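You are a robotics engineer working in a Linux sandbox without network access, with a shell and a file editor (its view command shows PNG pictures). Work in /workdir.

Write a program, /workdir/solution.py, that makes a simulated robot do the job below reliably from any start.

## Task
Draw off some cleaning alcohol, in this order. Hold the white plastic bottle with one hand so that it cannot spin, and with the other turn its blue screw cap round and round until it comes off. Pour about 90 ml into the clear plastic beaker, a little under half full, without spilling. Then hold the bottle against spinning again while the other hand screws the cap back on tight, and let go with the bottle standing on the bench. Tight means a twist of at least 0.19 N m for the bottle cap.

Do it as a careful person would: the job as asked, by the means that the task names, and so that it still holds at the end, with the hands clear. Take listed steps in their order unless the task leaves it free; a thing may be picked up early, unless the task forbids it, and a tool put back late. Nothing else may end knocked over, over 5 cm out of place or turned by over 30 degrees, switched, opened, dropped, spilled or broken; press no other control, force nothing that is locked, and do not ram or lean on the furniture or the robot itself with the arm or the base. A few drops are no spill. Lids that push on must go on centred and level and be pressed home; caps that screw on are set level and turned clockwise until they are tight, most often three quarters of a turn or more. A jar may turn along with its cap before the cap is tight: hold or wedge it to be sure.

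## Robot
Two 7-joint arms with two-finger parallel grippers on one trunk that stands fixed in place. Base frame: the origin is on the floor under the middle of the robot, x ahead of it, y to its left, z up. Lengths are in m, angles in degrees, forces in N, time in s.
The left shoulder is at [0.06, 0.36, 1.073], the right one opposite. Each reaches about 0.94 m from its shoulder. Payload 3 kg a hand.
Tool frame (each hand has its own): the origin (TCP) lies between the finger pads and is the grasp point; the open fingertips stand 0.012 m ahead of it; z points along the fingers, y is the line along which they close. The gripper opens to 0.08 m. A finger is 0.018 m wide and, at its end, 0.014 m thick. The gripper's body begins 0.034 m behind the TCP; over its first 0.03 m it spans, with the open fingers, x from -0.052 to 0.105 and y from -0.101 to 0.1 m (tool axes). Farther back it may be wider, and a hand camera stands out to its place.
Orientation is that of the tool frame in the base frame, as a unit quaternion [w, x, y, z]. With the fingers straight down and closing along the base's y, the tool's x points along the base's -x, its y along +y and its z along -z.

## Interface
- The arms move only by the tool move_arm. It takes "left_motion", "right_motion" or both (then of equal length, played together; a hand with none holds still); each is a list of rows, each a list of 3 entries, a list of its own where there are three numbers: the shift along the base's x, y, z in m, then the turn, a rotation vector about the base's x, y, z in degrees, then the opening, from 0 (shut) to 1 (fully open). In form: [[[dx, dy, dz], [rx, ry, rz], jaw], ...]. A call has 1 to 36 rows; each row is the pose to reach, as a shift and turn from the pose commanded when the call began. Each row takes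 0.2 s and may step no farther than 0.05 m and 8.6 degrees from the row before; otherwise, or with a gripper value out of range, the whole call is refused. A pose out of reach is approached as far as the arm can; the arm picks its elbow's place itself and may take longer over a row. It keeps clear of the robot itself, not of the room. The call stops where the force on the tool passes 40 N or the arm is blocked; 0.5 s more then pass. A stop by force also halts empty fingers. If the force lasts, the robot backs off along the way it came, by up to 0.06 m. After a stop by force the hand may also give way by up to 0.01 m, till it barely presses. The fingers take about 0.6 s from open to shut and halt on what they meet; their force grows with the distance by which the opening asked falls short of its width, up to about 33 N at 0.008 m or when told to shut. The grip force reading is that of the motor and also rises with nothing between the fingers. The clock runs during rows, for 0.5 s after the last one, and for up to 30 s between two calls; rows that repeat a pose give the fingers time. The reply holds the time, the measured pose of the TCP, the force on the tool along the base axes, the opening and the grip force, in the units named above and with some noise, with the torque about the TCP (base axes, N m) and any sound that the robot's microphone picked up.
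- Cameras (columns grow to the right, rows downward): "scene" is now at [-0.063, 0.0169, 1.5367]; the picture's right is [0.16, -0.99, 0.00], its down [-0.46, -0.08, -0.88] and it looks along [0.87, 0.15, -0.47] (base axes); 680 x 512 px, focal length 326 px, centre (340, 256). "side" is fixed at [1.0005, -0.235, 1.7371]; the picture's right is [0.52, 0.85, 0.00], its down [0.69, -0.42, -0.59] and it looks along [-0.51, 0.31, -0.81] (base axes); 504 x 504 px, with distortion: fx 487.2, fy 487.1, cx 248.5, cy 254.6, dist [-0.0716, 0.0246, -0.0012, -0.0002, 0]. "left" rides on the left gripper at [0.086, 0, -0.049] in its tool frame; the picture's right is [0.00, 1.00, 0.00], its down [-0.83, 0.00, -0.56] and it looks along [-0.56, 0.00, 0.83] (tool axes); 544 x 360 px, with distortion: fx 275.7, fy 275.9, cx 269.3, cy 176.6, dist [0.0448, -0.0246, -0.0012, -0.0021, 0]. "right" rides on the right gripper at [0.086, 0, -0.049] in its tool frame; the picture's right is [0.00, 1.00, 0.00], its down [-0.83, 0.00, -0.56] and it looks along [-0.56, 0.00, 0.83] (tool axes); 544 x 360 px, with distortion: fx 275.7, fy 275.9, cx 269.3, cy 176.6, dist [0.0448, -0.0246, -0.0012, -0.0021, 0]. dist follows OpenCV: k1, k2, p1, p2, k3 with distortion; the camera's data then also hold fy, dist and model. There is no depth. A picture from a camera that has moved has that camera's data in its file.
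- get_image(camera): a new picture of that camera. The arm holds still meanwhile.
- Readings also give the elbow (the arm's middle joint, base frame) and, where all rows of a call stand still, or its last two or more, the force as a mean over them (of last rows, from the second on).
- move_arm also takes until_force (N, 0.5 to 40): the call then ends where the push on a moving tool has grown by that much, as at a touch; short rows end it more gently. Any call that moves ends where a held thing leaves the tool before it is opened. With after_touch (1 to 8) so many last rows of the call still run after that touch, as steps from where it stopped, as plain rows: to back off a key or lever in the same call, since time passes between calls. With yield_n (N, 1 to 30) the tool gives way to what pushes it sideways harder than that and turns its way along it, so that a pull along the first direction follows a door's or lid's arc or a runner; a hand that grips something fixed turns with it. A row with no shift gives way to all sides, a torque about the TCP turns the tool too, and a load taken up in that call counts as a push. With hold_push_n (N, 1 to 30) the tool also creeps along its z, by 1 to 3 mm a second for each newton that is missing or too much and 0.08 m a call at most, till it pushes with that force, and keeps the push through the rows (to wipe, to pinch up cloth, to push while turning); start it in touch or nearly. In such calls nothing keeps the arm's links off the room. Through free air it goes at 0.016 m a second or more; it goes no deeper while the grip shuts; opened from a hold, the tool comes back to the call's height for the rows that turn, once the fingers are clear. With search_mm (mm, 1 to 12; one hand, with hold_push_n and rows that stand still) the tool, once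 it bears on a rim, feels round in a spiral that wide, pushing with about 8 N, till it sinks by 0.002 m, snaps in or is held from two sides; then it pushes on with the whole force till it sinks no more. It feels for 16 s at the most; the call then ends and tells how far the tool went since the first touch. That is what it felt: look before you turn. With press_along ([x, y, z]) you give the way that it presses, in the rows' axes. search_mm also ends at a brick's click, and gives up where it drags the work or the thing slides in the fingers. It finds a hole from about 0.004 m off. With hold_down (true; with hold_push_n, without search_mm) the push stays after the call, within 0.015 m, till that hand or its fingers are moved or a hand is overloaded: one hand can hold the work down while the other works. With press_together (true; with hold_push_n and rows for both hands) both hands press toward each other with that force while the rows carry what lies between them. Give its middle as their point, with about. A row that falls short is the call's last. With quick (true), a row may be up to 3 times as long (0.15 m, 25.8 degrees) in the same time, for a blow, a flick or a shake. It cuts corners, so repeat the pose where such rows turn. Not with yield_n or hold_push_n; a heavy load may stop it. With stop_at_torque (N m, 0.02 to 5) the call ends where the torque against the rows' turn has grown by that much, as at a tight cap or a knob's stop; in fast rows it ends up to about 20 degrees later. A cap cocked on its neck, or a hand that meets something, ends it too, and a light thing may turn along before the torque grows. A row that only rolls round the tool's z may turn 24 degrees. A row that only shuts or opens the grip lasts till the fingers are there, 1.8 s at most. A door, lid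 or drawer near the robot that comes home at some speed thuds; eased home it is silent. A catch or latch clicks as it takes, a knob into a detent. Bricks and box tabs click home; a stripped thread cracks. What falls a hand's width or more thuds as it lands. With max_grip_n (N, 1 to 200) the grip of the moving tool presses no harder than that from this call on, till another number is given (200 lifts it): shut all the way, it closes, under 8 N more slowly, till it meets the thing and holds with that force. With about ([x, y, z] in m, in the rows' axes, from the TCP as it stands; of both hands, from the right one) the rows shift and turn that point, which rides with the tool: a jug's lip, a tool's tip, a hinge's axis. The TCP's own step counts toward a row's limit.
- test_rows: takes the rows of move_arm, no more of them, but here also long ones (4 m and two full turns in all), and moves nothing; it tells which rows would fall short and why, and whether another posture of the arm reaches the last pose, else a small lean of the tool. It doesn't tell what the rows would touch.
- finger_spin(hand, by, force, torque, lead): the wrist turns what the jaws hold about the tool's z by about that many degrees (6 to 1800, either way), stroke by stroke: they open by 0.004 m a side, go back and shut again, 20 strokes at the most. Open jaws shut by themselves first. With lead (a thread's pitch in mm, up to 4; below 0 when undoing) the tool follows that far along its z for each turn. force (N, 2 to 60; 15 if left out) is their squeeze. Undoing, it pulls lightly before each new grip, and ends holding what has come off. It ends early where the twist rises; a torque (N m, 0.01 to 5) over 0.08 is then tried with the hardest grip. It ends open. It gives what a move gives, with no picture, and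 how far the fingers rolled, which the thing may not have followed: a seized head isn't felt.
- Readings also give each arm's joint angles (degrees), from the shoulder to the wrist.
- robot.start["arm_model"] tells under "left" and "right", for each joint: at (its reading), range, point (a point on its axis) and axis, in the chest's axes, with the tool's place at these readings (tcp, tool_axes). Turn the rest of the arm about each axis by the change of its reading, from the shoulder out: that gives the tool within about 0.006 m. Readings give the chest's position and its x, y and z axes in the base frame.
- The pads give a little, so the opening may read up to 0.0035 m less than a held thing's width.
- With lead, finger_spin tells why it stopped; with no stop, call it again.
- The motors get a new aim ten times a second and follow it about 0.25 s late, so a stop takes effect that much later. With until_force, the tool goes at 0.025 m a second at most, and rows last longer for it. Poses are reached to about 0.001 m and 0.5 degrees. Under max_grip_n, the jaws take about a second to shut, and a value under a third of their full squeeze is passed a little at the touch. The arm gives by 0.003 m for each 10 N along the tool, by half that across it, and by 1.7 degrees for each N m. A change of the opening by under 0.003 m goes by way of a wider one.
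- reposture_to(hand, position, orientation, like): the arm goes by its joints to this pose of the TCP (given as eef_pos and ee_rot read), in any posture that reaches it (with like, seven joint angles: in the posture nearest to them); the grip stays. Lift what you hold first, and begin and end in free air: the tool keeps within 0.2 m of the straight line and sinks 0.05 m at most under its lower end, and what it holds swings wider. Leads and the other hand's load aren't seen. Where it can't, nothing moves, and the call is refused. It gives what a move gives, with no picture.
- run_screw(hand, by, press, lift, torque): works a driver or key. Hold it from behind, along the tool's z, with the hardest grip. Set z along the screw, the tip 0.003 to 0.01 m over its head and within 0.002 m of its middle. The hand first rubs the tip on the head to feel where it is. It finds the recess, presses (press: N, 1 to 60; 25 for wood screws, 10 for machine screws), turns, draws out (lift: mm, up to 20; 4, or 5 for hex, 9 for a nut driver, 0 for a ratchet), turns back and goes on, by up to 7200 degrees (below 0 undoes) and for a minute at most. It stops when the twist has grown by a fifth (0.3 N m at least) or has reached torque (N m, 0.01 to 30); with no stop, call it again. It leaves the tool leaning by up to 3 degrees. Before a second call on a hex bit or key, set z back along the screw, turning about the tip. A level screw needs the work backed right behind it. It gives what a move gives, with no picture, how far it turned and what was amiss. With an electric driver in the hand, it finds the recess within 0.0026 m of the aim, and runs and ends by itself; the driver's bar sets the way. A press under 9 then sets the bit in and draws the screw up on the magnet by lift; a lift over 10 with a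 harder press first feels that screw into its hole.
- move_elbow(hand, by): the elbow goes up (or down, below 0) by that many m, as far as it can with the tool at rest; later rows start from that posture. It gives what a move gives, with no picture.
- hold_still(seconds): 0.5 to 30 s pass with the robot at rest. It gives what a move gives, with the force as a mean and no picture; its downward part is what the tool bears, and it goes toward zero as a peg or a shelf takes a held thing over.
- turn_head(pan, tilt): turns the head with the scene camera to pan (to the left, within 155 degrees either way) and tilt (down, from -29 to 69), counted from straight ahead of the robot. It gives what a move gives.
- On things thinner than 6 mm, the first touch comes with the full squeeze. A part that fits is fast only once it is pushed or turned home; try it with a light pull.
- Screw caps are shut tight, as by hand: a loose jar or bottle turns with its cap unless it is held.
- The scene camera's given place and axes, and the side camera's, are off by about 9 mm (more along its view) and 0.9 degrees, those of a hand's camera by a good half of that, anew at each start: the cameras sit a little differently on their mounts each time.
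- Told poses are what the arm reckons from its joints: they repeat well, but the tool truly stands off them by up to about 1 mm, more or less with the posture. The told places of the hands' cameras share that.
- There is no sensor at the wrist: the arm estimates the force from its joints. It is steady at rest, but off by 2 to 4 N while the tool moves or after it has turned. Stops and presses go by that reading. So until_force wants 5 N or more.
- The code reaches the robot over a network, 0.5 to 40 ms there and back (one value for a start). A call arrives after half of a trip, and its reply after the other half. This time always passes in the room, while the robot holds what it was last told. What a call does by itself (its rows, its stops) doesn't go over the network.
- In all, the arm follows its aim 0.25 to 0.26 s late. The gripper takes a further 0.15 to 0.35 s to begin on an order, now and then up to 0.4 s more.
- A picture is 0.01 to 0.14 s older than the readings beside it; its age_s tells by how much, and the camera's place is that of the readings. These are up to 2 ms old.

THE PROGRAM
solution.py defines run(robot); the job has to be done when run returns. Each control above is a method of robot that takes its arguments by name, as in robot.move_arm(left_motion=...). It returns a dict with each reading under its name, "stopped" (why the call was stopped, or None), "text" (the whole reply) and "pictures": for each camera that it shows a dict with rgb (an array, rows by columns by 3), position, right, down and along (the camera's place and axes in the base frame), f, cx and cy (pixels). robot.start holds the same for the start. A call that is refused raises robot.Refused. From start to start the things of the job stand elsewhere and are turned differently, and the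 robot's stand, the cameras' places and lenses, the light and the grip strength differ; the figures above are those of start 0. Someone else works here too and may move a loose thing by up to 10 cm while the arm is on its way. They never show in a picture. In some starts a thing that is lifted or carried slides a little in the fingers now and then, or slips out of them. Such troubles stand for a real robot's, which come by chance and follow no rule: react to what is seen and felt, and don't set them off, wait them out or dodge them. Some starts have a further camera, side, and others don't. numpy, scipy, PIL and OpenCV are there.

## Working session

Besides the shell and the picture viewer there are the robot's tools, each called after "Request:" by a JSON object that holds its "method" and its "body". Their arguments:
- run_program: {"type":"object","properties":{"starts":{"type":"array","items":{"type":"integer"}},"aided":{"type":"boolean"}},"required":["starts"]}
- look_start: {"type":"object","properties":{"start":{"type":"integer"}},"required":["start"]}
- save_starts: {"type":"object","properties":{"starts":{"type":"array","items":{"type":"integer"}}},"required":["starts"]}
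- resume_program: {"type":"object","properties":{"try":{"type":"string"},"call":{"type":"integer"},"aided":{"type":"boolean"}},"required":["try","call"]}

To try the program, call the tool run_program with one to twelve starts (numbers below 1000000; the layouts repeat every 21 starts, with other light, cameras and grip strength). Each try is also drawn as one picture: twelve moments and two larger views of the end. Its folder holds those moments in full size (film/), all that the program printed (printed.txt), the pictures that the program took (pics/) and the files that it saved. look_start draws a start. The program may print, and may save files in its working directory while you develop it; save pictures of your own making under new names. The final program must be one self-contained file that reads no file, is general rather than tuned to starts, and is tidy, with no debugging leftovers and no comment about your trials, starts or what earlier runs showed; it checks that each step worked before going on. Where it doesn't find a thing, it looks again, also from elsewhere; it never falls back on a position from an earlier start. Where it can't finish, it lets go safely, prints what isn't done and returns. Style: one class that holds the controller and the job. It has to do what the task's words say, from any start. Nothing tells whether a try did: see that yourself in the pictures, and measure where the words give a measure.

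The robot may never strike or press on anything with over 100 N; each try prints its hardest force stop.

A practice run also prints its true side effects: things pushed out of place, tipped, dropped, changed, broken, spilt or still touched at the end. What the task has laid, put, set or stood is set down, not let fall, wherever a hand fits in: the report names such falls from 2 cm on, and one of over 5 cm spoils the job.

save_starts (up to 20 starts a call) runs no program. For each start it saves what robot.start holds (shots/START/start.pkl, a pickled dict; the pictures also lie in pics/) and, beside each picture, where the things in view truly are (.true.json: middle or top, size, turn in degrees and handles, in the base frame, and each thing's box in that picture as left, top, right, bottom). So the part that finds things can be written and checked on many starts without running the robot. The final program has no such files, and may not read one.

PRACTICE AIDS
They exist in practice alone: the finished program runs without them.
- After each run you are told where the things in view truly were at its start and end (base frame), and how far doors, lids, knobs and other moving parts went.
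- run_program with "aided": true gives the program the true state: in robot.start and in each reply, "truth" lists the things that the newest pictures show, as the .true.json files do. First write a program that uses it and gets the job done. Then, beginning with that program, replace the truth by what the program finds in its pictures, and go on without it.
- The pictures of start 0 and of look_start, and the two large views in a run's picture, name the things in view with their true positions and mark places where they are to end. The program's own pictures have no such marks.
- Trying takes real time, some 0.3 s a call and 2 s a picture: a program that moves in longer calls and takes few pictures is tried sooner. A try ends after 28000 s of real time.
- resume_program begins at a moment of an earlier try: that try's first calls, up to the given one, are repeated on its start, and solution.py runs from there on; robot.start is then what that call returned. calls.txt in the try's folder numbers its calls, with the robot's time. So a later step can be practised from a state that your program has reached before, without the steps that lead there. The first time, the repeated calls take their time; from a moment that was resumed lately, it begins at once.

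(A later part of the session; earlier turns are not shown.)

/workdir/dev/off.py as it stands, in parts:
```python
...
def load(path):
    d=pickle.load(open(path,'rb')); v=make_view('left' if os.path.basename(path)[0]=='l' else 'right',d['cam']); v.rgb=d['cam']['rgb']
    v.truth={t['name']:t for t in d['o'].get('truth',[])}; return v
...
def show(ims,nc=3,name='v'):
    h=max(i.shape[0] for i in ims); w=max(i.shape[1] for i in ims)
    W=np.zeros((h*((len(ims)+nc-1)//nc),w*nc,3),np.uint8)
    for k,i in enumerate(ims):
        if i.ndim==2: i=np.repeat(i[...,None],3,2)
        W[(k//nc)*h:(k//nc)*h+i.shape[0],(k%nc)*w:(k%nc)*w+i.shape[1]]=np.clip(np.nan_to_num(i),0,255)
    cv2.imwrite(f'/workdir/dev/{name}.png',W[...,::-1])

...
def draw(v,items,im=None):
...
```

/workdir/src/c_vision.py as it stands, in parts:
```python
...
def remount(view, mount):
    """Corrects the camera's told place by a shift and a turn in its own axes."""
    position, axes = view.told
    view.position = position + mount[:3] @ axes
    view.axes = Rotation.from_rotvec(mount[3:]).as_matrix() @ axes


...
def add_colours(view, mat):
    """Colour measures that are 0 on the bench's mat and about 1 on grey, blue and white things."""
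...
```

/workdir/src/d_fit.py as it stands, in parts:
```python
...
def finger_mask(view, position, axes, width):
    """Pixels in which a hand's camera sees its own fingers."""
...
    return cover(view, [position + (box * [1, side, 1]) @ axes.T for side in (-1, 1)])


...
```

```bash
cd /workdir && cat src/c_vision.py src/d_fit.py src/e_arm.py
```

```text
# ---------------------------------------------------------------- pictures

def project(view, points):
    """Pixel columns and rows of points in the base frame; far outside for those out of sight."""
    local = ((points - view.position) @ view.axes.T).astype(np.float32)
    depth = np.maximum(local[..., 2], 1e-3)
    x, y = local[..., 0] / depth, local[..., 1] / depth
    r2 = x * x + y * y
    k1, k2, p1, p2 = view.dist[:4].tolist()
    gain = 1 + r2 * (k1 + r2 * k2)
    (fx, _, cx), (_, fy, cy), _ = view.lens.tolist()
    u = fx * (x * gain + 2 * p1 * x * y + p2 * (r2 + 2 * x * x)) + cx
    v = fy * (y * gain + 2 * p2 * x * y + p1 * (r2 + 2 * y * y)) + cy
    return np.where(r2 < 2.0, u, -99), np.where(r2 < 2.0, v, -99)


def pick(image, u, v):
    """The image's values at these columns and rows, NaN outside of it."""
    maps = [np.pad(m.ravel(), (0, -m.size % 1024)).reshape(-1, 1024).astype(np.float32) for m in (u, v)]
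    return cv2.remap(image, *maps, cv2.INTER_LINEAR, borderValue=np.nan).ravel()[:u.size].reshape(u.shape)


def sample(view, image, points):
    return pick(image, *project(view, points))


def blur(image, sigma):
    return cv2.GaussianBlur(image, (0, 0), sigma)


def make_view(hand, picture):
    lens = np.array([[picture["f"], 0, picture["cx"]], [0, picture.get("fy", picture["f"]), picture["cy"]], [0, 0, 1]])
    told = np.array(picture["position"]), np.array([picture["right"], picture["down"], picture["along"]])
    return SimpleNamespace(hand=hand, lens=lens, dist=np.array(picture.get("dist", np.zeros(5))), told=told,
                           position=told[0], axes=told[1], log=np.log(blur(picture["rgb"].astype(np.float32), 0.7) + 6))


def remount(view, mount):
    """Corrects the camera's told place by a shift and a turn in its own axes."""
    position, axes = view.told
    view.position = position + mount[:3] @ axes
    view.axes = Rotation.from_rotvec(mount[3:]).as_matrix() @ axes


def mat_colour(views):
    """The logarithms of the mat's red, green and blue as one camera renders them."""
    middle = choices(np.arange(0.65, 0.96, 0.01), np.arange(-0.3, 0.31, 0.01), [0.9])
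    logs = np.array([np.concatenate([sample(view, view.log[..., k].copy(), middle) for view in views]) for k in range(3)])
    return (np.nanmedian(logs - logs[1], 1) + np.nanmedian(logs[1])).astype(np.float32)


def add_colours(view, mat):
    """Colour measures that are 0 on the bench's mat and about 1 on grey, blue and white things."""
    red, green, blue = np.moveaxis(view.log - mat, -1, 0)
    view.grey = np.clip((red - blue) / 0.45, -1.5, 1.5)
    view.blue = np.clip((blue - green) / 0.45, -0.4, 1.0)
    view.haze = np.clip(view.grey / 0.6, -0.3, 1.0)
    view.light = (red + green) / 2
    view.white = np.clip(view.grey, 0, 1) / 2 + np.clip(view.light, -0.3, 1.0) / 2
    view.mat = (np.abs(blur(view.grey, 1.0)) < 0.27) & (np.abs(blur(view.blue, 1.0)) < 0.25)


def mat_texture(view, plane):
    """The mat's fine mottling as seen from straight above, and where it was seen."""
    seen = cv2.erode(view.mat.astype(np.float32), np.ones((7, 7)))
    seen = np.nan_to_num(sample(view, seen, plane))
    light = np.nan_to_num(sample(view, view.light, plane)) * seen
    fine, coarse = (blur(light, s) / (blur(seen, s) + 1e-4) for s in (1.2, 4.0))
    return np.clip(fine - coarse, -0.02, 0.02) * seen, seen


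def match_patches(first, second, reach):
    """Pairs of cells at which two top views of the mat show the same patch."""
    (a, seen_a), (b, seen_b), half = first, second, 20
    shared = cv2.blur(seen_a * seen_b, (2 * half + 1, 2 * half + 1))
    edge = half + reach
    for i, j in product(range(edge, a.shape[0] - edge, 25), range(edge, a.shape[1] - edge, 25)):
        if shared[i, j] < 0.85:
            continue
        fit = cv2.matchTemplate(b[i - edge:i + edge + 1, j - edge:j + edge + 1],
                                a[i - half:i + half + 1, j - half:j + half + 1], cv2.TM_CCOEFF_NORMED)
        k, m = np.unravel_index(fit.argmax(), fit.shape)
        if fit[k, m] > 0.5 and 0 < min(k, m) and max(k, m) < 2 * reach:
            dk, dm = ((t[0] - t[2]) / (2 * (t[0] - 2 * t[1] + t[2]) - 1e-9) for t in (fit[k - 1:k + 2, m], fit[k, m - 1:m + 2]))
            yield (i, j), (i + k + dk - reach, j + m + dm - reach)


def rough_bench_height(views):
    """The height of the plane on which the views agree best about where the mat is."""
    heights = np.arange(0.70, 1.05, 0.01)
    planes = lattice(np.arange(*AREA[0], 0.015), np.arange(*AREA[1], 0.015), heights)
    mats = [sample(view, view.mat.astype(np.float32), planes) for view in views]
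    both = sum(np.nansum(a * b, (0, 1)) for a, b in combinations(mats, 2))
    either = sum(np.nansum(a + b - a * b, (0, 1)) for a, b in combinations(mats, 2))
    return heights[np.argmax(both / (either + 1))]


def calibrate(views):
    """Both hand cameras' mounts and the bench's height, from patches of the mat seen in two views."""
    cell, corner = 0.002, np.array([AREA[0][0], AREA[1][0]])
    unknown = np.r_[np.zeros(12), rough_bench_height(views)]
    spread = np.tile([0.01, 0.01, 0.015, 0.015, 0.015, 0.015], 2)

    def adopt(x):
        for view in views:
            remount(view, x[:6] if view.hand == "left" else x[6:12])

    def ray(view, cells):
        points = np.c_[corner + cell * cells, np.full(len(cells), unknown[12])]
        return (points - view.position) @ view.axes.T

    def land(view, rays, height):
        way = rays @ view.axes
        return view.position[:2] + way[:, :2] * (height - view.position[2]) / way[:, 2:]

    def misfit(x):
        adopt(x)
        gaps = [land(a, ray_a, x[12]) - land(b, ray_b, x[12]) for a, ray_a, b, ray_b in pairs]
        return np.r_[np.concatenate(gaps).ravel() / 0.001, x[:12] / spread]

    for reach in (24, 6):
        plane = lattice(np.arange(*AREA[0], cell), np.arange(*AREA[1], cell), [unknown[12]])[:, :, 0]
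        tops = [mat_texture(view, plane) for view in views]
        pairs = []
        for (a, top_a), (b, top_b) in combinations(zip(views, tops), 2):
            cells = np.array(list(match_patches(top_a, top_b, reach)))
            if len(cells):
                pairs.append((a, ray(a, cells[:, 0]), b, ray(b, cells[:, 1])))
        if len(pairs) < len(views):
            raise RuntimeError("too little of the bench is seen")
        for loss in ("soft_l1", "cauchy"):
            fit = optimize.least_squares(misfit, unknown, loss=loss, x_scale=0.01)
            unknown = fit.x
        adopt(unknown)
        DEBUG("calibrate", len(pairs), len(fit.fun) // 2, np.median(np.abs(fit.fun)).round(2), (unknown * 1000).round(1))
    return {"left": unknown[:6], "right": unknown[6:12]}, unknown[12]


def cover(view, point_sets):
    """Mask of the pixels that the convex hulls of these sets of points cover."""
    mask = np.zeros(view.log.shape[:2], np.uint8)
    for points in point_sets:
        pixels = np.c_[project(view, points)]
        pixels = pixels[pixels[:, 0] != -99]
        if len(pixels) > 2:
            cv2.fillConvexPoly(mask, cv2.convexHull(np.rint(pixels).astype(np.int32)), 1)
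    return mask > 0


def finger_mask(view, position, axes, width):
    """Pixels in which a hand's camera sees its own fingers."""
    box = lattice([-0.011, 0.011], [0.0, 1.0], np.linspace(-0.04, 0.012, 8)).reshape(-1, 3)
    box[:, 1] = width / 2 - 0.002 + box[:, 1] * (0.022 - 0.3 * box[:, 2])
    return cover(view, [position + (box * [1, side, 1]) @ axes.T for side in (-1, 1)])


def shell(part, foot, grown=0.0):
    """Points on the surface of an upright part."""
    around = np.radians(np.arange(0, 360, 20))
    middle = part[1][-1][1] / 2 + part[1][0][1] / 2
    return foot + np.concatenate([np.c_[(r + grown) * np.cos(around), (r + grown) * np.sin(around),
                                        np.full(around.size, h + grown * np.sign(h - middle))] for r, h in part[1]])


def without(view, parts, foot):
    """The view with the pixels of an upright thing hidden."""
    mask = cover(view, [shell(part, foot, 0.004) for part in parts])
    return SimpleNamespace(**{**vars(view), "hidden": view.hidden | mask})


def outline(eye, profile, feet, axes, steps):
    """The right and left halves of a profile's outline seen from eye, for each foot and axis."""
    r, h = np.array(profile).T
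    height = np.sum((eye - feet) * axes, -1, keepdims=True)
    toward = eye - feet - height * axes
    distance = np.linalg.norm(toward, axis=-1, keepdims=True) + 1e-9
    slope = np.diff(r) / (np.diff(h) + 1e-7)
    grazing = np.arccos(np.clip((r[:-1] + slope * (height - h[:-1])) / distance, -1, 1))
    knots = 2 * len(slope)
    along = np.arange(steps * (r[0] == 0), steps * (knots - 1 - (r[-1] == 0)) + 1) / steps
    mix = np.maximum(1 - np.abs(np.arange(knots)[:, None] - along), 0)
    angle = (np.repeat(grazing, 2, -1) @ mix)[..., None]
    r, h = ((np.repeat(x, 2)[1:-1] @ mix)[:, None] for x in (r, h))
    front = (toward / distance)[:, None]
    middle = feet[:, None] + h * axes[:, None] + r * np.cos(angle) * front
    wing = r * np.sin(angle) * np.cross(axes[:, None], front)
    return np.stack([middle + wing, (middle - wing)[:, ::-1]], 1)


def outline_score(views, parts, feet, axes, grain):
    """How clearly the views show the parts' outlines at each pose, to within about grain metres."""
    axes = np.broadcast_to(axes, feet.shape)
    scores = []
    for colour, profile in parts:
        total, seen = np.zeros(len(feet)), np.zeros(len(feet))
        for view in views:
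            distance = np.linalg.norm(np.median(feet, 0) + axes[0] * profile[-1][1] - view.position)
            gap = float(np.clip(grain * view.lens[0, 0] / distance, 1.5, 12))
            image = np.where(view.hidden, np.nan, blur(getattr(view, colour), gap / 2))
            u, v = project(view, outline(view.position, profile, feet, axes, 3 if len(feet) > 1500 else 8))
            du, dv = np.diff(u), np.diff(v)
            length = np.hypot(du, dv) + 1e-6
            u, v = u[..., 1:] - du / 2, v[..., 1:] - dv / 2
            inner, outer = (pick(image, u + k * dv / length, v - k * du / length) for k in (gap, -gap))
            length = np.where(length < 150, length, 0)
            weight = length / (length.sum((1, 2), keepdims=True) + 1e-6) * np.isfinite(inner - outer)
            total += np.nansum(weight * np.clip(inner - outer, -0.2, 0.8), (1, 2))
            seen += weight.sum((1, 2))
        scores.append(total / np.maximum(seen, 0.5 * len(views)))
    return np.mean(scores, 0)


def climb(score, guesses, steps, grain):
    """The best of the guesses, refined on ever finer lattices. Gives it and its score."""
    best = guesses[np.argmax(score(guesses, grain))]
    offsets = lattice(*[np.arange(-2, 3) * step if step else [0.0] for step in steps]).reshape(-1, len(steps))
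    shrink = 1.0
    while grain * shrink > 0.0002:
        shrink /= 2
        for _ in range(3):
            move = offsets[np.argmax(score(best + offsets * shrink, grain * shrink))]
            best = best + move * shrink
            if np.all(np.abs(move) <= steps):
                break
    return best, float(score(best[None], 0.002)[0])


def find(views, parts, centre, radius, free_height=False):
    """The foot of the upright thing made of these parts within radius of centre, and how well it fits."""
    grain = float(np.clip(radius / 14, 0.002, 0.008))
    span = np.arange(-radius, radius + 1e-6, grain)
    feet = centre + lattice(span, span, [0.0]).reshape(-1, 3)
    if len(feet) > 2500:
        colour, profile = parts[-1]
        core = [sample(view, getattr(view, colour), feet + UP * (profile[0][1] + profile[-1][1]) / 2) for view in views]
        core = np.nansum(core, 0) / (np.isfinite(core).sum(0) + 1)
        feet = feet[core >= min(core.max(), 0.2)]
    return climb(lambda x, g: outline_score(views, parts, x, UP, g), feet, [grain, grain, grain * free_height], grain)


def map_cell(points):
    """Indices of points in the bench map; those beyond it get its border."""
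    return tuple(np.rint((np.clip(points[..., k], low, high - CELL) - low) / CELL).astype(int)
                 for k, (low, high) in enumerate(AREA))


def map_bench(views, bench):
    """Which cells belong to the bench's top, and the height to allow for what lies on each."""
    planes = lattice(*(np.arange(low, high - 1e-6, CELL) for low, high in AREA), bench + np.array([0, 0.008, 0.02]))
    shown = np.array([sample(view, np.where(view.hidden, np.nan, view.mat).astype(np.float32), planes) for view in views])
    seen, as_mat = np.isfinite(shown).sum(0), np.nansum(shown, 0)
    labels, _ = ndimage.label(ndimage.binary_opening((as_mat > 0.3 * seen)[..., 0], iterations=3))
    mat_cells = np.argwhere(labels == 1 + np.argmax(np.bincount(labels.ravel(), minlength=2)[1:]))
    hull = cv2.convexHull(mat_cells[:, ::-1].astype(np.int32))
    top = cv2.fillConvexPoly(np.zeros(labels.shape, np.uint8), hull, 1) > 0
    inside = ndimage.binary_erosion(top, iterations=5)
    taken = inside & ((as_mat < 0.25 * seen) & (seen > 1)).any(-1)
    # The views agree about the mat round a flat thing, while a tall one hides another part of it in each.
    hides_mat = (seen - as_mat > 0.9)[..., 1]
    labels, count = ndimage.label(ndimage.binary_dilation(taken, iterations=2))
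    around = inside & ~ndimage.binary_dilation(taken, iterations=3)
    heights = np.zeros(top.shape)
    for label in range(1, count + 1):
        thing = taken & (labels == label)
        belt = around & ndimage.binary_dilation(thing, iterations=6)
        DEBUG("thing", np.argwhere(thing).mean(0) * CELL + [AREA[0][0], AREA[1][0]], thing.sum(), round(hides_mat[belt].mean(), 2))
        heights[thing] = TALL if hides_mat[belt].sum() > 0.06 * belt.sum() and thing.sum() > 60 else FLAT
    heights[~top & (np.arange(len(top))[:, None] > mat_cells[:, 0].mean())] = TALL
    return top, heights


def liquid_level(view, foot):
    """Height of the liquid's edge on the beaker's near wall, a dark line over a brighter band, and its strength."""
    toward = view.position - foot
    heights, around = np.arange(0.004, 0.074, 0.00025), np.arctan2(toward[1], toward[0]) + np.radians(np.arange(-54, 55, 2))
    wall = foot + heights[:, None, None] * UP + BEAKER_BORE * np.c_[np.cos(around), np.sin(around), 0 * around]
    light = np.nan_to_num(sample(view, view.light, wall))
    gap = int(round(2.5 * np.linalg.norm(toward) / view.lens[0, 0] / 0.00025))
    below, line, above = light[:-2 * gap], light[gap:-gap], light[2 * gap:]
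    strength = np.percentile(ndimage.uniform_filter1d(0.7 * below + 0.3 * above - line, 7, axis=1), 35, axis=1)
    strength[heights[gap:-gap] < BEAKER_FLOOR + 0.004] = 0
    return heights[gap + np.argmax(strength)], strength.max()


# ---------------------------------------------------------------- arms

def make_arm(start, hand):
    model = start["arm_model"][hand]
    chest, frame = np.array(start["chest position"]), np.array(start["chest axes"])
    return SimpleNamespace(side=SIDE[hand], zero=np.radians(model["at"]), limits=np.radians(model["range"]).T,
                           points=chest + model["point"] @ frame, hinges=unit(model["axis"] @ frame),
                           tcp=chest + model["tcp"] @ frame,
                           axes=Rotation.from_matrix((model["tool_axes"] @ frame).T).as_matrix())


def forward(arm, postures):
    """TCP, tool axes, joint places and joint axes for each posture."""
    turn, shift = np.tile(np.eye(3), (len(postures), 1, 1)), np.zeros((len(postures), 3))
    points, hinges = [], []
    for point, hinge, angle in zip(arm.points, arm.hinges, (postures - arm.zero).T[..., None, None]):
        points.append(turn @ point + shift)
        hinges.append(turn @ hinge)
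        skew = np.cross(np.eye(3), hinge)
        turn = turn @ (np.eye(3) + np.sin(angle) * skew + (1 - np.cos(angle)) * (skew @ skew))
        shift = points[-1] - turn @ point
    return turn @ arm.tcp + shift, turn @ arm.axes, np.stack(points, 1), np.stack(hinges, 1)


def solve(arm, postures, position, axes, rounds):
    """Postures near the given ones that reach the poses, by damped least squares."""
    for _ in range(rounds):
        tcp, now, points, hinges = forward(arm, postures)
        error = np.concatenate([position - tcp, 0.15 * np.cross(now, axes, axis=-2).sum(-1)], 1)
        rates = np.concatenate([np.cross(hinges, tcp[:, None] - points), 0.3 * hinges], 2)
        step = (rates @ np.linalg.solve(rates.swapaxes(1, 2) @ rates + 1e-4 * np.eye(6), error[..., None]))[..., 0]
        postures = np.clip(postures + step / np.maximum(1, np.abs(step).max(1, keepdims=True) / 0.35), *arm.limits)
    return postures


def seeded(arm, seeds, position, axes):
    """Postures like the seeds, swung toward the poses, that reach them."""
    postures = np.array(np.broadcast_to(seeds, (len(position), 7)))
    postures[:, 0] -= arm.side * np.radians(bearing_of(position - arm.points[0]))
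    return solve(arm, postures, position, axes, 25)


def arm_balls(arm, postures, tool_balls):
    """Centres and radii of balls that cover the forearm, the wrist and the hand."""
    tcp, axes, points, hinges = forward(arm, postures)
    elbow, wrist, lobe = points[:, 3], points[:, 5], -arm.side * hinges[:, 5]
    back = hinges[:, 4] * np.sign(np.sum(hinges[:, 4] * (elbow - wrist), 1, keepdims=True))
    links = [(wrist, 0.055), ((wrist + tcp - 0.207 * axes[..., 2]) / 2, 0.052), (wrist + 0.075 * lobe, 0.055),
             (wrist + 0.07 * lobe + 0.09 * back, 0.05), (wrist + 0.04 * lobe + 0.17 * back, 0.06),
             (wrist + 0.26 * back, 0.065), (elbow, 0.10)]
    centres = np.concatenate([tcp[:, None] + tool_balls[:, :3] @ axes.swapaxes(1, 2), np.stack([c for c, _ in links], 1)], 1)
    return centres, np.r_[tool_balls[:, 3], [r for _, r in links]]


def gripper_balls(width, bottle_grip=None):
    """Balls for a gripper opened so wide, and for the bottle if it is gripped that far over its foot."""
    balls = [(0, side * (width / 2 + out), z, r) for side in (-1, 1) for out, z, r in ((0.008, 0, 0.011), (0.012, -0.02, 0.015))]
    if bottle_grip is not None:
        balls += [(h - bottle_grip, 0, 0, r) for h, r in ((0.029, 0.029), (0.055, 0.029), (0.08, 0.029), (0.098, 0.029), (0.134, 0.016))]
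        balls += [(0.01 - bottle_grip, 0.019 * np.cos(a), 0.019 * np.sin(a), 0.01) for a in np.arange(6) * np.pi / 3]
    return np.concatenate([balls, HAND_BALLS])


def gap_between(centres, radii, other_centres, other_radii):
    """The least gap between each set of balls and one other set."""
    return np.min([(np.linalg.norm(centres - centre, axis=-1) - radii).min(1) - radius
                   for centre, radius in zip(other_centres, other_radii)], 0)


def between(start, end, share):
    """The pose that share of the way from one pose to another."""
    turn = Rotation.from_rotvec(turn_between(start[1], end[1]) * share).as_matrix()
    return start[0] + (end[0] - start[0]) * share, turn @ start[1]


def strides(start, end, metres, degrees):
    """How many steps of at most this size lead from one pose to another."""
    far = np.linalg.norm(end[0] - start[0], axis=-1).max() / metres
    turn = np.degrees(np.linalg.norm(turn_between(start[1], end[1]), axis=-1).max()) / degrees
    return max(1, int(np.ceil(max(far, turn))))


def shortfall(value, least, ample):
    """Cost of a margin: none where it is ample, 1 at the least that will do, and prohibitive under that."""
    return np.clip((ample - value) / (ample - least), 0, 3) ** 2 + HOPELESS * (value < least)


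def on_bottle(lie, height):
    """The point of a held bottle's axis at this height, from its lie: the ring's place in the tool frame and its lean."""
    lean = lie[..., 3]
    return lie[..., :3] + (height - RING_HEIGHT) * np.stack([np.cos(lean), 0 * lean, np.sin(lean)], -1)


def upright_lie(grip_height):
    return np.array([RING_HEIGHT - grip_height, 0, 0, 0])


def cheapest(plans, what):
    if not plans:
        raise RuntimeError(f"found no way to {what}")
    return min(plans, key=lambda plan: plan.cost)


def feasible(cost, **columns):
    """The plans that can be carried out, cheapest first, from arrays with one entry for each."""
    return [SimpleNamespace(cost=cost[k], **{name: column[k] for name, column in columns.items()})
            for k in np.argsort(cost) if cost[k] < HOPELESS]
```

```bash
cd /workdir && cat dev/build.sh dev/dbg.py dev/ed.py dev/off.py dev/fake.py dev/t4.py
```

```text
#!/bin/bash
cd /workdir
if [ "$1" = final ]; then cat src/[a-z]_*.py | grep -v '^ *DEBUG(' > solution.py; else cat src/[a-y]_*.py dev/dbg.py $1 > solution.py; fi
python -c "import ast;ast.parse(open('solution.py').read())"; wc -l solution.py


import pickle, time, traceback
np.set_printoptions(precision=4, suppress=True, linewidth=250)
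_LOG = []
def DEBUG(*a):
    def f(x):
        if isinstance(x, SimpleNamespace): return {k: (np.degrees(v).round().astype(int).tolist() if k in('start','end') else np.round(v,3).tolist() if not isinstance(v,str) else v) for k,v in vars(x).items() if k not in('axes','path')}
        return round(float(x),4) if isinstance(x,(float,np.floating)) else x
    with open('log.txt','a') as o: print(*map(f,a), file=o)
class _Spy:
    def __init__(s, robot):
        s._r=robot; s.start=robot.start; s.Refused=robot.Refused; s.n=0; s.last=robot.start; s.job=None
    def __getattr__(s, name):
        def call(**kw):
            s.n+=1
            try: o=getattr(s._r,name)(**kw)
            except s._r.Refused as e:
                DEBUG('  #%d'%s.n,name,'REFUSED',str(e),{k:v for k,v in kw.items() if 'motion' not in k}); raise
            who='<'.join(f.name for f in traceback.extract_stack()[-2:-6:-1])
            T={t['name']:t for t in o.get('truth',[])}
            tr=' '.join(f"{k}={T[n]['centre']}/{T[n]['tilt']}" for k,n in(('B','isopropanol bottle'),('C','bottle cap'),('K','plastic beaker')) if n in T)
            if name=='get_image':
                j=s.job; c=kw['camera']
                pickle.dump({'cam':o['pictures'][c],'o':{'truth':o.get('truth',[])},'reading':{k:v for k,v in s.last.items() if k!='pictures'},'who':who,
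                    'state':{k:getattr(j,k,None) for k in('mats','mounts','bench','place','grip','capped')}},open(f'{c[0]}{s.n}.pkl','wb'))
                DEBUG('  #%d'%s.n,'pic',c,who,tr)
            else:
                s.last=o; h=kw.get('hand') or ('left' if 'left_motion' in kw else 'right')
                extra=[l for l in o['text'].split('\n') if not l.startswith(('left_','right_','chest','head','clock'))]
                DEBUG('  #%d'%s.n,name,h,who,'t',o['clock'],o[h+'_eef_pos'],'q',np.round(o[h+'_joint angles']).astype(int).tolist(),'F',o[h+'_contact_force'],'w',o[h+'_gripper_width'],extra,tr)
            return o
        return call
def run(robot):
    spy=_Spy(robot); job=AlcoholJob(spy); spy.job=job
    try: job.run()
    except Exception as e:
        DEBUG('CRASH',traceback.format_exc()); print('CRASH',repr(e))
    pickle.dump({k:v for k,v in vars(job).items() if k not in('robot','reading')},open('job.pkl','wb'))
class Ed:
    def __init__(s,f): s.f='/workdir/src/'+f; s.s=open(s.f).read()
    def rep(s,a,b):
        assert s.s.count(a)==1,(s.s.count(a),a); s.s=s.s.replace(a,b); open(s.f,'w').write(s.s)
    def span(s,a,b,new):
        assert s.s.count(a)==1,(s.s.count(a),a); i=s.s.index(a); j=len(s.s) if b is None else s.s.index(b,i); s.s=s.s[:i]+new+s.s[j:]; open(s.f,'w').write(s.s)
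import pickle,sys,glob,time,os
import numpy as np
np.set_printoptions(precision=3,suppress=True,linewidth=200)
VERB=[0]
def DEBUG(*a):
    if VERB[0]: print(*a)
AREA=((0.42,1.16),(-0.56,0.56))
for f in sorted(glob.glob('/workdir/src/[a-y]_*.py')): exec(compile(open(f).read(),f,'exec'))
def load(path):
    d=pickle.load(open(path,'rb')); v=make_view('left' if os.path.basename(path)[0]=='l' else 'right',d['cam']); v.rgb=d['cam']['rgb']
    v.truth={t['name']:t for t in d['o'].get('truth',[])}; return v
def survey(run,idx=range(5)):
    views=[load(f'{run}/{h}{i}.pkl') for h in 'lr' for i in idx]
    zone=lattice(np.arange(.65,.96,.01),np.arange(-.3,.31,.01),[0.9])
    for h in SIDE:
        s=np.array([[sample(v,v.log[...,k].copy(),zone).ravel() for k in range(3)] for v in views if v.hand==h])
        s=np.moveaxis(s,1,0).reshape(3,-1)
        mat=(np.nanmedian(s-s[1],1)+np.nanmedian(s[1])).astype(np.float32)
        for v in views:
            if v.hand==h: add_colours(v,mat)
    return views
def cal(run):
    views=survey(run)
    if not os.path.exists(run+'/cal.pkl'): pickle.dump(calibrate(views),open(run+'/cal.pkl','wb'))
    m,z=pickle.load(open(run+'/cal.pkl','rb'))
    for v in views: prep(v,m)
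    return views,m,z
def show(ims,nc=3,name='v'):
    h=max(i.shape[0] for i in ims); w=max(i.shape[1] for i in ims)
    W=np.zeros((h*((len(ims)+nc-1)//nc),w*nc,3),np.uint8)
    for k,i in enumerate(ims):
        if i.ndim==2: i=np.repeat(i[...,None],3,2)
        W[(k//nc)*h:(k//nc)*h+i.shape[0],(k%nc)*w:(k%nc)*w+i.shape[1]]=np.clip(np.nan_to_num(i),0,255)
    cv2.imwrite(f'/workdir/dev/{name}.png',W[...,::-1])

CA=np.array([[0,1,0],[-np.cos(np.radians(34.2)),0,-np.sin(np.radians(34.2))],[-np.sin(np.radians(34.2)),0,np.cos(np.radians(34.2))]])
def prep(v,m,w=0.08):
    remount(v,m[v.hand]); R=v.told[1].T@CA; v.tool=(v.told[0]-R@CAMERA,R); v.hidden=finger_mask(v,*v.tool,w)
def draw(v,items,im=None):
    im=v.rgb.copy() if im is None else im
    e=v.hidden^ndimage.binary_erosion(v.hidden); im[e]=(255,255,0)
    for parts,foot,ax in items:
        for c,prof in parts:
            u,w=project(v,outline(v.position,prof,foot[None],ax[None],8))
            for a,b in zip(u.ravel(),w.ravel()):
                if 0<=a<im.shape[1]-1 and 0<=b<im.shape[0]-1: im[int(round(b)),int(round(a))]=(255,0,0)
    return im
exec(open('/workdir/dev/off.py').read())
class Fake:
    class Refused(Exception): pass
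    def __init__(s,st):
        s.start=st; s.arm={h:make_arm(st,h) for h in SIDE}; s.q={h:np.radians([st[h+'_joint angles']]) for h in SIDE}; s.t=0; s.n=0
    def out(s,stop=None):
        o={'stopped':stop}; s.n+=1
        for h in SIDE:
            p,R=forward(s.arm[h],s.q[h])[:2]
            o[h+'_eef_pos']=p[0]; o[h+'_ee_rot']=np.roll(Rotation.from_matrix(R[0]).as_quat(),1); o[h+'_joint angles']=np.degrees(s.q[h][0]); o[h+'_gripper_width']=0.08
        return o
    def move_arm(s,left_motion=None,right_motion=None,**kw):
        h='left' if left_motion else 'right'; p,R=forward(s.arm[h],s.q[h])[:2]; lp,lr=np.zeros(3),np.eye(3)
        for d,r,j in left_motion or right_motion:
            M=Rotation.from_rotvec(r,degrees=True).as_matrix()
            if np.linalg.norm(d-lp)>0.05 or np.degrees(np.linalg.norm(turn_between(lr,M)))>(8.6 if np.linalg.norm(d-lp)>1e-6 else 24): raise s.Refused('row')
            lp,lr=np.array(d),M
            s.q[h]=solve(s.arm[h],s.q[h],p+d,M@R,5); s.t+=0.2
        s.t+=0.5
        return s.out('touch' if 'until_force' in kw else None)
    def reposture_to(s,hand,position,orientation,like):
        q=solve(s.arm[hand],np.radians([like]),np.array(position),Rotation.from_quat(np.roll(orientation,-1)).as_matrix(),10)
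        qs=s.q[hand]+(q-s.q[hand])*np.linspace(0,1,12)[:,None]; c,r=arm_balls(s.arm[hand],qs,gripper_balls(.08))
        low=(c[...,2]-r)[c[...,0]>0.5].min(initial=9)-0.902; oc,orr=arm_balls(s.arm[OTHER[hand]],s.q[OTHER[hand]],HAND_BALLS)
        g=gap_between(c,r,oc[0],orr).min()
        if low<0.175 or g<0.02: DEBUG('  !repost',hand,round(low,3),round(g,3),np.degrees(s.q[hand][0]).round(),np.degrees(q[0]).round())
        s.q[hand]=q; s.t+=3; return s.out()
    def hold_still(s,seconds): s.t+=seconds; return s.out()
    def finger_spin(s,hand,by,**kw):
        s.q[hand][0,6]=np.radians(np.random.uniform(-195,100)); s.t+=25; return s.out('it has come off' if by<0 else 'tight twist')
class J(AlcoholJob):
    vol=0
    def holds(s,*a): return True
    def look(s,h): s.pics+=1
    def confirm(s,*a): pass
    def see_bottle_in_hand(s,g): s.pics+=1; return upright_lie(s.grip.height)
    def poured_ml(s,h):
        s.pics+=1; s.vol=max(s.vol,(np.degrees(np.arccos(s.pose(s.grip.hand)[1][2,0]))-80)*8.5); return s.vol
def fmt(x):
    if isinstance(x,SimpleNamespace): return ' '.join(f"{k}={np.degrees(v).round().astype(int).tolist() if k=='end' else np.round(v,2 if k in('cost','foot','position') else 3 if k in('lift','height') else 0) if not isinstance(v,str) else v}" for k,v in vars(x).items() if k not in('axes','start','path'))
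    return round(float(x),2) if isinstance(x,float) else x
def DEBUG(*a):
    if a[0] not in('sight','roll','level'): print('  ',*map(fmt,a))
find=lambda views,parts,foot,*a,**k:(foot,0.5)
def setup(run):
    st=pickle.load(open('shots/'+str(int(run.split('start')[1])%21)+'/start.pkl','rb')); j=J(Fake(st)); j.pics=0
    if os.path.exists(run+'/map.pkl'):
        j.bench,(b,k),top,hs=pickle.load(open(run+'/map.pkl','rb')); j.place={'bottle':b,'beaker':k}
        j.to_edge = CELL * (ndimage.distance_transform_edt(top) - ndimage.distance_transform_edt(~top))
        j.to_clutter = {h: CELL * ndimage.distance_transform_edt(hs < h) for h in (FLAT, TALL)}
    j.to_pour=True
    return j
np.random.seed(1)
if __name__=='__main__':
  for run in sorted(glob.glob('runs/015_*')):
    if len(sys.argv)>1 and run.split('start')[1] not in sys.argv[1:]: continue
    j=setup(run); print(run,j.place); t=time.time()
    try: j.uncap(); j.pour(); j.recap()
    except RuntimeError as e: print('   FAIL',e)
    print('   cpu',round(time.time()-t),'sim',round(j.robot.t),'calls',j.robot.n,'pics',j.pics)
exec(open('/workdir/dev/off.py').read())
ims=[]
for run in sorted(glob.glob('runs/015_*')):
    views,m,z=cal(run); T={}
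    for v in views: T.update(v.truth)
    t=time.time(); out=[]; it=[]
    for parts,name in(((BODY,CAP_ON),'isopropanol bottle'),((BEAKER,),'plastic beaker')):
        f,s=find(views,parts,np.array([.8,0,z]),0.45); c=np.array(T[name]['centre']); c[2]=.902
        views=[without(v,parts,f) for v in views]; it.append(f)
        out.append(f'{((f-c)*1000).round(1)} {s:.2f}')
    DEBUG=lambda *a: out.append(f'{a[1].round(2)}{a[2]}:{a[3]}') if a[2]>15 else 0; out=[]
    top,hs=map_bench(views,z)
    pickle.dump((z,it,top,hs),open(run+'/map.pkl','wb'))
    print(run[-7:],' | '.join(out),round(time.time()-t,1))
    im=cv2.applyColorMap((hs/0.16*255).astype(np.uint8),cv2.COLORMAP_TURBO)[...,::-1].copy(); im[~top]//=3; im[top&(hs==0)]=90
    for f in it: i,j=map_cell(f); cv2.circle(im,(int(j),int(i)),6,(255,255,255),1)
    ims.append(cv2.resize(im[::-1,::-1],None,fx=1.8,fy=1.8,interpolation=cv2.INTER_NEAREST))
show(ims,4)
```

```bash
cd /workdir && dev/build.sh && cat dev/summ.py dev/mont.py
```

```text
1144 solution.py
import pickle, json, glob, numpy as np
for s in range(40):
    d=pickle.load(open(f'shots/{s}/start.pkl','rb'))
    th={}
    for f in glob.glob(f'shots/{s}/pics/*.true.json'):
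        for t in json.load(open(f))['things']: th[t['name']]=t
    b=th.get('isopropanol bottle');k=th.get('plastic beaker');c=th.get('bottle cap')
    print(s,'B',b['centre'],b['size'],b['yaw'],b['foot_top_z'],'K',k['centre'],k['size'],k['yaw'],'C',c['size'],c['foot_top_z'],c['yaw'],'chest',d['chest position'],d['head pan, tilt'],[n for n in th if n not in('isopropanol bottle','plastic beaker','bottle cap')], list(d['pictures']))
    print('    ',d['left_eef_pos'],d['right_eef_pos'],d['left_ee_rot'],d['pictures']['scene']['position'],d['pictures']['scene']['f'],d['pictures']['scene']['rgb'].shape,d['pictures']['left']['f'],d['pictures']['left']['rgb'].shape, d['arm_model']['left']['point'][0])
import sys,pickle,glob
from PIL import Image
d=sorted(glob.glob('/workdir/runs/*'))[-1] if sys.argv[1]=='-' else glob.glob('/workdir/runs/'+sys.argv[1]+'*')[0]
ims=[]
for n in sys.argv[2:]:
    im=Image.fromarray(pickle.load(open(d+'/'+n+'.pkl','rb'))['cam']['rgb'])
    if im.size==(680,512): im=im.crop((204,150,476,330)).resize((544,360),Image.BICUBIC)
    if im.size==(504,504): im=im.crop((0,100,504,460))
    ims.append(im)
nc=3 if len(ims)>4 else 2
W=Image.new('RGB',(544*nc,360*((len(ims)+nc-1)//nc)))
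for i,im in enumerate(ims): W.paste(im,((i%nc)*544,(i//nc)*360))
W.save('/workdir/dev/v.png')
```

Request:
{"method": "run_program", "body": {"starts": [12,0], "aided": true}}

```text
start 12: the program ran to its end; ended at 29 s after 22 calls; force stops 0; side effects: none; picture: runs/017_start12/film.png
truly, at the start (base frame, m): isopropanol bottle middle [0.657, 0.022, 0.976], turned -172.0 degrees; plastic beaker middle [0.634, -0.181, 0.942], turned -112.0 degrees; bottle cap middle [0.657, 0.022, 1.045], turned -172.0 degrees; parts scale tare button middle [0.712, -0.305, 0.921], slid to -0.0 (shut 0.0, open 0.002); parts scale middle [0.798, -0.25, 0.911], turned -90.0 degrees; brass spacer middle [0.821, -0.45, 0.906], turned 15.0 degrees
truly, at the end (base frame, m): isopropanol bottle middle [0.657, 0.022, 0.976], turned -172.0 degrees; plastic beaker middle [0.634, -0.181, 0.942], turned -112.0 degrees; bottle cap middle [0.657, 0.022, 1.045], turned -172.0 degrees; parts scale middle [0.798, -0.25, 0.911], turned -90.0 degrees; pliers middle [0.878, 0.095, 0.91], turned -60.0 degrees; safety goggles middle [0.998, 0.35, 0.939], turned -70.0 degrees; left rework bench drawer middle [0.796, 0.129, 0.778], slid to 0.0 (shut 0.0, open 0.415); brass spacer middle [0.821, -0.45, 0.906], turned 15.0 degrees
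truly, parts that move: parts scale tare button slides from 0 (shut) to 2 (open) mm: -0 at the start, -0 to -0 on the way, -0 at the end; left rework bench drawer slides from 0 (shut) to 415 (open) mm: 0 at the start, 0 to 0 on the way, 0 at the end
CRASH RuntimeError("the beaker isn't seen standing on the bench")

start 0: the program ran to its end; ended at 61 s after 34 calls; force stops 0; side effects: ipa bottle is still touched; picture: runs/017_start0/film.png
truly, at the start (base frame, m): isopropanol bottle middle [0.61, 0.19, 0.976], turned 91.0 degrees; plastic beaker middle [0.827, -0.106, 0.942], turned -100.0 degrees; bottle cap middle [0.61, 0.19, 1.045], turned 91.0 degrees; parts scale tare button middle [0.662, -0.305, 0.921], slid to -0.0 (shut 0.0, open 0.002)
truly, at the end (base frame, m): isopropanol bottle middle [0.61, 0.189, 0.976], turned 91.0 degrees; plastic beaker middle [0.827, -0.106, 0.942], turned -100.0 degrees; bottle cap middle [0.61, 0.189, 1.046], turned 91.0 degrees; left rework bench drawer middle [0.746, 0.129, 0.778], slid to 0.0 (shut 0.0, open 0.415); pliers middle [0.873, 0.095, 0.91], turned -60.0 degrees; safety goggles middle [0.948, 0.35, 0.939], turned -70.0 degrees
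truly, parts that move: parts scale tare button slides from 0 (shut) to 2 (open) mm: -0 at the start, -0 to -0 on the way, -0 at the end; left rework bench drawer slides from 0 (shut) to 415 (open) mm: 0 at the start, 0 to 0 on the way, 0 at the end
CRASH RuntimeError("the bottle isn't in the middle of the fingers")
```

```bash
cd /workdir && cut -c1-260 runs/017_start12/log.txt | grep -v '  #' ; cut -c1-260 runs/017_start0/log.txt; ls runs/017_start0
```

```text
calibrate 45 1651 0.62 [  1.    4.5  -5.   -2.8  -2.6  -7.5   6.8   0.8  -1.6  -2.4   7.4  -2.3 899.7]
calibrate 45 1751 0.6 [  0.9   4.3  -4.9  -2.3  -2.9  -7.8   6.9   1.   -1.6  -2.7   7.6  -2.2 899.8]
survey bottle [0.6575 0.0235 0.8998] 0.4541
survey beaker [0.9761 0.3018 0.8998] 0.1455
CRASH Traceback (most recent call last):
  File "solution.py", line 1141, in run
    try: job.run()
         ~~~~~~~^^
  File "solution.py", line 1102, in run
    self.survey(np.zeros(3))
    ~~~~~~~~~~~^^^^^^^^^^^^^
  File "solution.py", line 633, in survey
    raise RuntimeError(f"the {name} isn't seen standing on the bench")
RuntimeError: the beaker isn't seen standing on the bench

  #1 move_arm left follow<move<survey<run t 1.8 [0.5204, 0.2201, 1.22] q [9, -16, 7, 114, 2, 79, 0] F [-0.1, 0.3, -0.6] w 0.08 ["left joints allow a turn about the tool's z of: [210.0, -120.0]"] B=[0.61, 0.19, 0.976]/0 C=[0.61, 0.19, 1.045]/0 K=[0.827, -0.106,
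  #2 pic left picture<survey<run<run B=[0.61, 0.19, 0.976]/0 C=[0.61, 0.19, 1.045]/0 K=[0.827, -0.106, 0.942]/0
  #3 move_arm left follow<move<survey<run t 4.9 [0.62, 0.1597, 1.2106] q [13, 0, 7, 101, 1, 70, -46] F [0.7, -0.6, -3.2] w 0.08 ["left joints allow a turn about the tool's z of: [160.0, -160.0]"] B=[0.61, 0.19, 0.976]/0 C=[0.61, 0.19, 1.045]/0 K=[0.827, -0.106
  #4 pic left picture<survey<run<run B=[0.61, 0.19, 0.976]/0 C=[0.61, 0.19, 1.045]/0 K=[0.827, -0.106, 0.942]/0
  #5 move_arm left follow<move<survey<run t 7.7 [0.7198, 0.2103, 1.1994] q [8, 12, 6, 88, -4, 65, -90] F [1.8, -1.9, -5.2] w 0.08 ["left joints allow a turn about the tool's z of: [120.0, -210.0]"] B=[0.61, 0.19, 0.976]/0 C=[0.61, 0.19, 1.045]/0 K=[0.827, -0.1
  #6 pic left picture<survey<run<run B=[0.61, 0.19, 0.976]/0 C=[0.61, 0.19, 1.045]/0 K=[0.827, -0.106, 0.942]/0
  #7 move_arm left follow<move<survey<run t 11.2 [0.7999, 0.2795, 1.2002] q [0, 14, 7, 98, -13, 27, -145] F [0.5, -1.2, -6.2] w 0.08 ["left joints allow a turn about the tool's z of: [70.0, -300.0]"] B=[0.61, 0.19, 0.976]/0 C=[0.61, 0.19, 1.045]/0 K=[0.827, -0
  #8 pic left picture<survey<run<run B=[0.61, 0.19, 0.976]/0 C=[0.61, 0.19, 1.045]/0 K=[0.827, -0.106, 0.942]/0
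  #9 move_arm left follow<move<survey<run t 13.6 [0.7398, 0.1502, 1.1998] q [0, 8, 17, 105, -8, 27, -172] F [2.0, -0.9, -5.7] w 0.08 ["left joints allow a turn about the tool's z of: [40.0, -300.0]"] B=[0.61, 0.19, 0.976]/0 C=[0.61, 0.19, 1.045]/0 K=[0.827, -0
  #10 pic left picture<survey<run<run B=[0.61, 0.19, 0.976]/0 C=[0.61, 0.19, 1.045]/0 K=[0.827, -0.106, 0.942]/0
  #11 move_arm right follow<move<survey<run t 15.5 [0.52, -0.2206, 1.2202] q [17, -16, 0, 114, 0, 79, 2] F [-0.4, 0.0, -0.3] w 0.08 ["right joints allow a turn about the tool's z of: [120.0, -220.0]"] B=[0.61, 0.19, 0.976]/0 C=[0.61, 0.19, 1.045]/0 K=[0.827, -
  #12 pic right picture<survey<run<run B=[0.61, 0.19, 0.976]/0 C=[0.61, 0.19, 1.045]/0 K=[0.827, -0.106, 0.942]/0
  #13 move_arm right follow<move<survey<run t 18.7 [0.6201, -0.1597, 1.21] q [20, 0, -1, 101, 1, 69, -46] F [-1.3, -0.7, -0.1] w 0.08 ["right joints allow a turn about the tool's z of: [160.0, -160.0]"] B=[0.61, 0.19, 0.976]/0 C=[0.61, 0.19, 1.045]/0 K=[0.827,
  #14 pic right picture<survey<run<run B=[0.61, 0.19, 0.976]/0 C=[0.61, 0.19, 1.045]/0 K=[0.827, -0.106, 0.942]/0
  #15 move_arm right follow<move<survey<run t 21.4 [0.72, -0.2099, 1.2001] q [15, 12, -2, 88, -2, 65, -91] F [-0.3, -0.3, -1.5] w 0.08 ["right joints allow a turn about the tool's z of: [210.0, -120.0]"] B=[0.61, 0.19, 0.976]/0 C=[0.61, 0.19, 1.045]/0 K=[0.827
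  #16 pic right picture<survey<run<run B=[0.61, 0.19, 0.976]/0 C=[0.61, 0.19, 1.045]/0 K=[0.827, -0.106, 0.942]/0
  #17 move_arm right follow<move<survey<run t 25.0 [0.8004, -0.2795, 1.1999] q [6, 14, 0, 98, -10, 27, -147] F [-1.0, -0.6, -0.9] w 0.08 ["right joints allow a turn about the tool's z of: [300.0, -70.0]"] B=[0.61, 0.19, 0.976]/0 C=[0.61, 0.19, 1.045]/0 K=[0.82
  #18 pic right picture<survey<run<run B=[0.61, 0.19, 0.976]/0 C=[0.61, 0.19, 1.045]/0 K=[0.827, -0.106, 0.942]/0
  #19 move_arm right follow<move<survey<run t 27.3 [0.7392, -0.1503, 1.1996] q [7, 8, 10, 105, -6, 27, -174] F [-0.5, -0.5, -1.2] w 0.08 ["right joints allow a turn about the tool's z of: [300.0, -30.0]"] B=[0.61, 0.19, 0.976]/0 C=[0.61, 0.19, 1.045]/0 K=[0.82
  #20 move_arm right follow<move<survey<run t 28.2 [0.7401, -0.1495, 1.2001] q [7, 8, 10, 104, -6, 28, -173] F [-1.6, -1.5, -1.2] w 0.08 ["right joints allow a turn about the tool's z of: [300.0, -40.0]"] B=[0.61, 0.19, 0.976]/0 C=[0.61, 0.19, 1.045]/0 K=[0.82
  #21 pic right picture<survey<run<run B=[0.61, 0.19, 0.976]/0 C=[0.61, 0.19, 1.045]/0 K=[0.827, -0.106, 0.942]/0
calibrate 45 1909 0.58 [ -3.3  -2.1   0.2  -6.   -0.   -4.8   1.9   1.5  11.9  -5.    0.   -3.6 902.7]
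calibrate 45 2014 0.55 [ -3.   -2.    0.3  -6.3   0.3  -4.8   1.8   1.6  12.1  -5.4  -0.2  -3.7 902.5]
survey bottle [0.6101 0.1893 0.9025] 0.3989
survey beaker [ 0.8274 -0.1061  0.9025] 0.4656
thing [ 0.7505 -0.252 ] 1583 0.03
thing [ 0.738  -0.5147] 15 0.0
thing [ 0.7712 -0.4508] 12 0.0
thing [ 0.8232 -0.4826] 17 0.0
thing [0.876  0.1065] 300 0.0
thing [0.9371 0.3478] 539 0.44
thing [ 0.965  -0.5112] 121 0.07
take {'cost': 2.26, 'hand': 'right', 'foot': [0.61, 0.189, 0.903], 'bearing': -0.04, 'height': 0.062, 'start': [21, 19, 50, 109, -113, 80, -59], 'end': [27, 49, 36, 95, -134, 82, -48]}
  #22 reposture_to left travel<park<take_bottle<hold_for_capping t 43.6 [0.612, 0.3102, 1.235] q [-2, -13, 8, 115, -4, 58, -104] F [1.8, -2.2, -5.3] w 0.08 [] B=[0.61, 0.19, 0.976]/0 C=[0.61, 0.19, 1.045]/0 K=[0.827, -0.106, 0.942]/0
  #23 reposture_to left travel<park<take_bottle<hold_for_capping t 46.0 [0.4196, 0.4001, 1.2502] q [-6, -35, 0, 125, 0, 89, -36] F [0.9, -1.7, -1.7] w 0.08 [] B=[0.61, 0.19, 0.976]/0 C=[0.61, 0.19, 1.045]/0 K=[0.827, -0.106, 0.942]/0
  #24 reposture_to right travel<take_bottle<hold_for_capping<uncap t 47.5 [0.6488, -0.0193, 1.163] q [12, 10, 24, 102, -38, 50, -140] F [-0.3, -1.1, -1.4] w 0.08 [] B=[0.61, 0.19, 0.976]/0 C=[0.61, 0.19, 1.045]/0 K=[0.827, -0.106, 0.942]/0
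  #25 reposture_to right travel<take_bottle<hold_for_capping<uncap t 49.0 [0.5773, 0.0716, 1.1629] q [18, 12, 35, 104, -72, 64, -104] F [-0.6, -1.0, -2.0] w 0.08 [] B=[0.61, 0.19, 0.976]/0 C=[0.61, 0.19, 1.045]/0 K=[0.827, -0.106, 0.942]/0
  #26 reposture_to right travel<take_bottle<hold_for_capping<uncap t 50.8 [0.485, 0.1895, 1.1823] q [23, 19, 48, 109, -112, 80, -59] F [0.2, -2.2, -1.3] w 0.08 [] B=[0.61, 0.19, 0.976]/0 C=[0.61, 0.19, 1.045]/0 K=[0.827, -0.106, 0.942]/0
  #27 move_arm right follow<move<take_bottle<hold_for_capping t 52.8 [0.5014, 0.189, 1.0954] q [27, 27, 43, 110, -119, 83, -52] F [0.3, 0.0, 0.8] w 0.08 ["right joints allow a turn about the tool's z of: [200.0, -160.0]"] B=[0.61, 0.19, 0.976]/0 C=[0.61, 0.19,
  #28 pic right picture<look<take_bottle<hold_for_capping B=[0.61, 0.19, 0.976]/0 C=[0.61, 0.19, 1.045]/0 K=[0.827, -0.106, 0.942]/0
confirm bottle [0.6091 0.1891 0.9025] 0.488
  #29 move_arm right follow<move<take_bottle<hold_for_capping t 55.3 [0.5249, 0.1892, 0.9644] q [30, 43, 38, 106, -128, 89, -44] F [-0.1, 0.2, -1.3] w 0.08 ["right joints allow a turn about the tool's z of: [180.0, -170.0]"] B=[0.61, 0.19, 0.976]/0 C=[0.61, 0.
  #30 pic right picture<look<take_bottle<hold_for_capping B=[0.61, 0.19, 0.976]/0 C=[0.61, 0.19, 1.045]/0 K=[0.827, -0.106, 0.942]/0
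confirm bottle [0.6084 0.1893 0.9025] 0.4881
  #31 move_arm right follow<move<take_bottle<hold_for_capping t 58.5 [0.6083, 0.1892, 0.9646] q [28, 48, 35, 95, -133, 81, -47] F [-1.2, 0.7, -1.0] w 0.08 ["right joints allow a turn about the tool's z of: [180.0, -170.0]"] B=[0.61, 0.19, 0.976]/0 C=[0.61, 0.1
  #32 move_arm right jaws<take_bottle<hold_for_capping<uncap t 59.8 [0.6083, 0.1892, 0.9646] q [28, 48, 35, 95, -133, 81, -47] F [-1.2, 0.6, -1.3] w 0.0639 ["right joints allow a turn about the tool's z of: [180.0, -170.0]"] B=[0.61, 0.19, 0.976]/0 C=[0.61, 0.
  #33 move_arm right jaws<take_bottle<hold_for_capping<uncap t 61.1 [0.6083, 0.1893, 0.9649] q [28, 48, 35, 95, -133, 81, -47] F [-1.1, 0.1, -1.1] w 0.0573 ["right joints allow a turn about the tool's z of: [180.0, -170.0]"] B=[0.61, 0.189, 0.976]/0 C=[0.61, 0
  #34 pic right picture<look<see_bottle_in_hand<take_bottle B=[0.61, 0.189, 0.976]/0 C=[0.61, 0.189, 1.046]/0 K=[0.827, -0.106, 0.942]/0
in hand [67.8125  1.     14.25  ] 15.8996 0.5603
CRASH Traceback (most recent call last):
  File "solution.py", line 1141, in run
    try: job.run()
         ~~~~~~~^^
  File "solution.py", line 1103, in run
    self.uncap()
    ~~~~~~~~~~^^
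  File "solution.py", line 993, in uncap
    hand = self.hold_for_capping()
  File "solution.py", line 945, in hold_for_capping
    self.take_bottle(cheapest(here, "hold the bottle"))
    ~~~~~~~~~~~~~~~~^^^^^^^^^^^^^^^^^^^^^^^^^^^^^^^^^^^
  File "solution.py", line 881, in take_bottle
    raise RuntimeError("the bottle isn't in the middle of the fingers")
RuntimeError: the bottle isn't in the middle of the fingers

calls.txt
film
film.png
job.pkl
l10.pkl
l2.pkl
l4.pkl
l6.pkl
l8.pkl
log.txt
pics
printed.txt
r12.pkl
r14.pkl
r16.pkl
r18.pkl
r21.pkl
r28.pkl
r30.pkl
r34.pkl
solution.py
```

```bash
cd /workdir && cat >> dev/off.py <<'EOF'

def pose_of(rd,h): return np.array(rd[h+'_eef_pos']),Rotation.from_quat(np.roll(rd[h+'_ee_rot'],-1)).as_matrix()
def V(run,n):
    run=run if run.startswith('runs') else 'runs/'+run
    path=glob.glob(f'{run}/[lr]{n}.pkl')[0]; d=pickle.load(open(path,'rb')); v=load(path); h=v.hand
    j=d['state'] if d['state']['mounts'] else pickle.load(open(run+'/job.pkl','rb'))
    v.tool=(*pose_of(d['reading'],h),d['reading'][h+'_gripper_width']); v.state=d['state']; v.who=d['who']; v.bench=j['bench']; v.reading=d['reading']; v.n=n
    add_colours(v,j['mats'][h]); remount(v,j['mounts'][h]); v.hidden=finger_mask(v,*v.tool); return v
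def pics(run,who=''):
    run=run if run.startswith('runs') else 'runs/'+run
    return [int(l.split()[0][1:]) for l in open(run+'/log.txt') if ' pic ' in l and who in l]
EOF
sed -i "s/if not l.startswith(('left_','right_','chest','head','clock'))/if not l.startswith(('left_','right_','chest','head','clock','left joints allow','right joints allow'))/" dev/dbg.py
cat > dev/t.py <<'EOF'
exec(open('/workdir/dev/off.py').read())
vs=[V('017_start12',n) for n in pics('017_start12')]+[V('017_start0',n) for n in (30,34)]
show([draw(v,[]) for v in vs],3)
EOF
python dev/t.py
```

```text
(no output)
```

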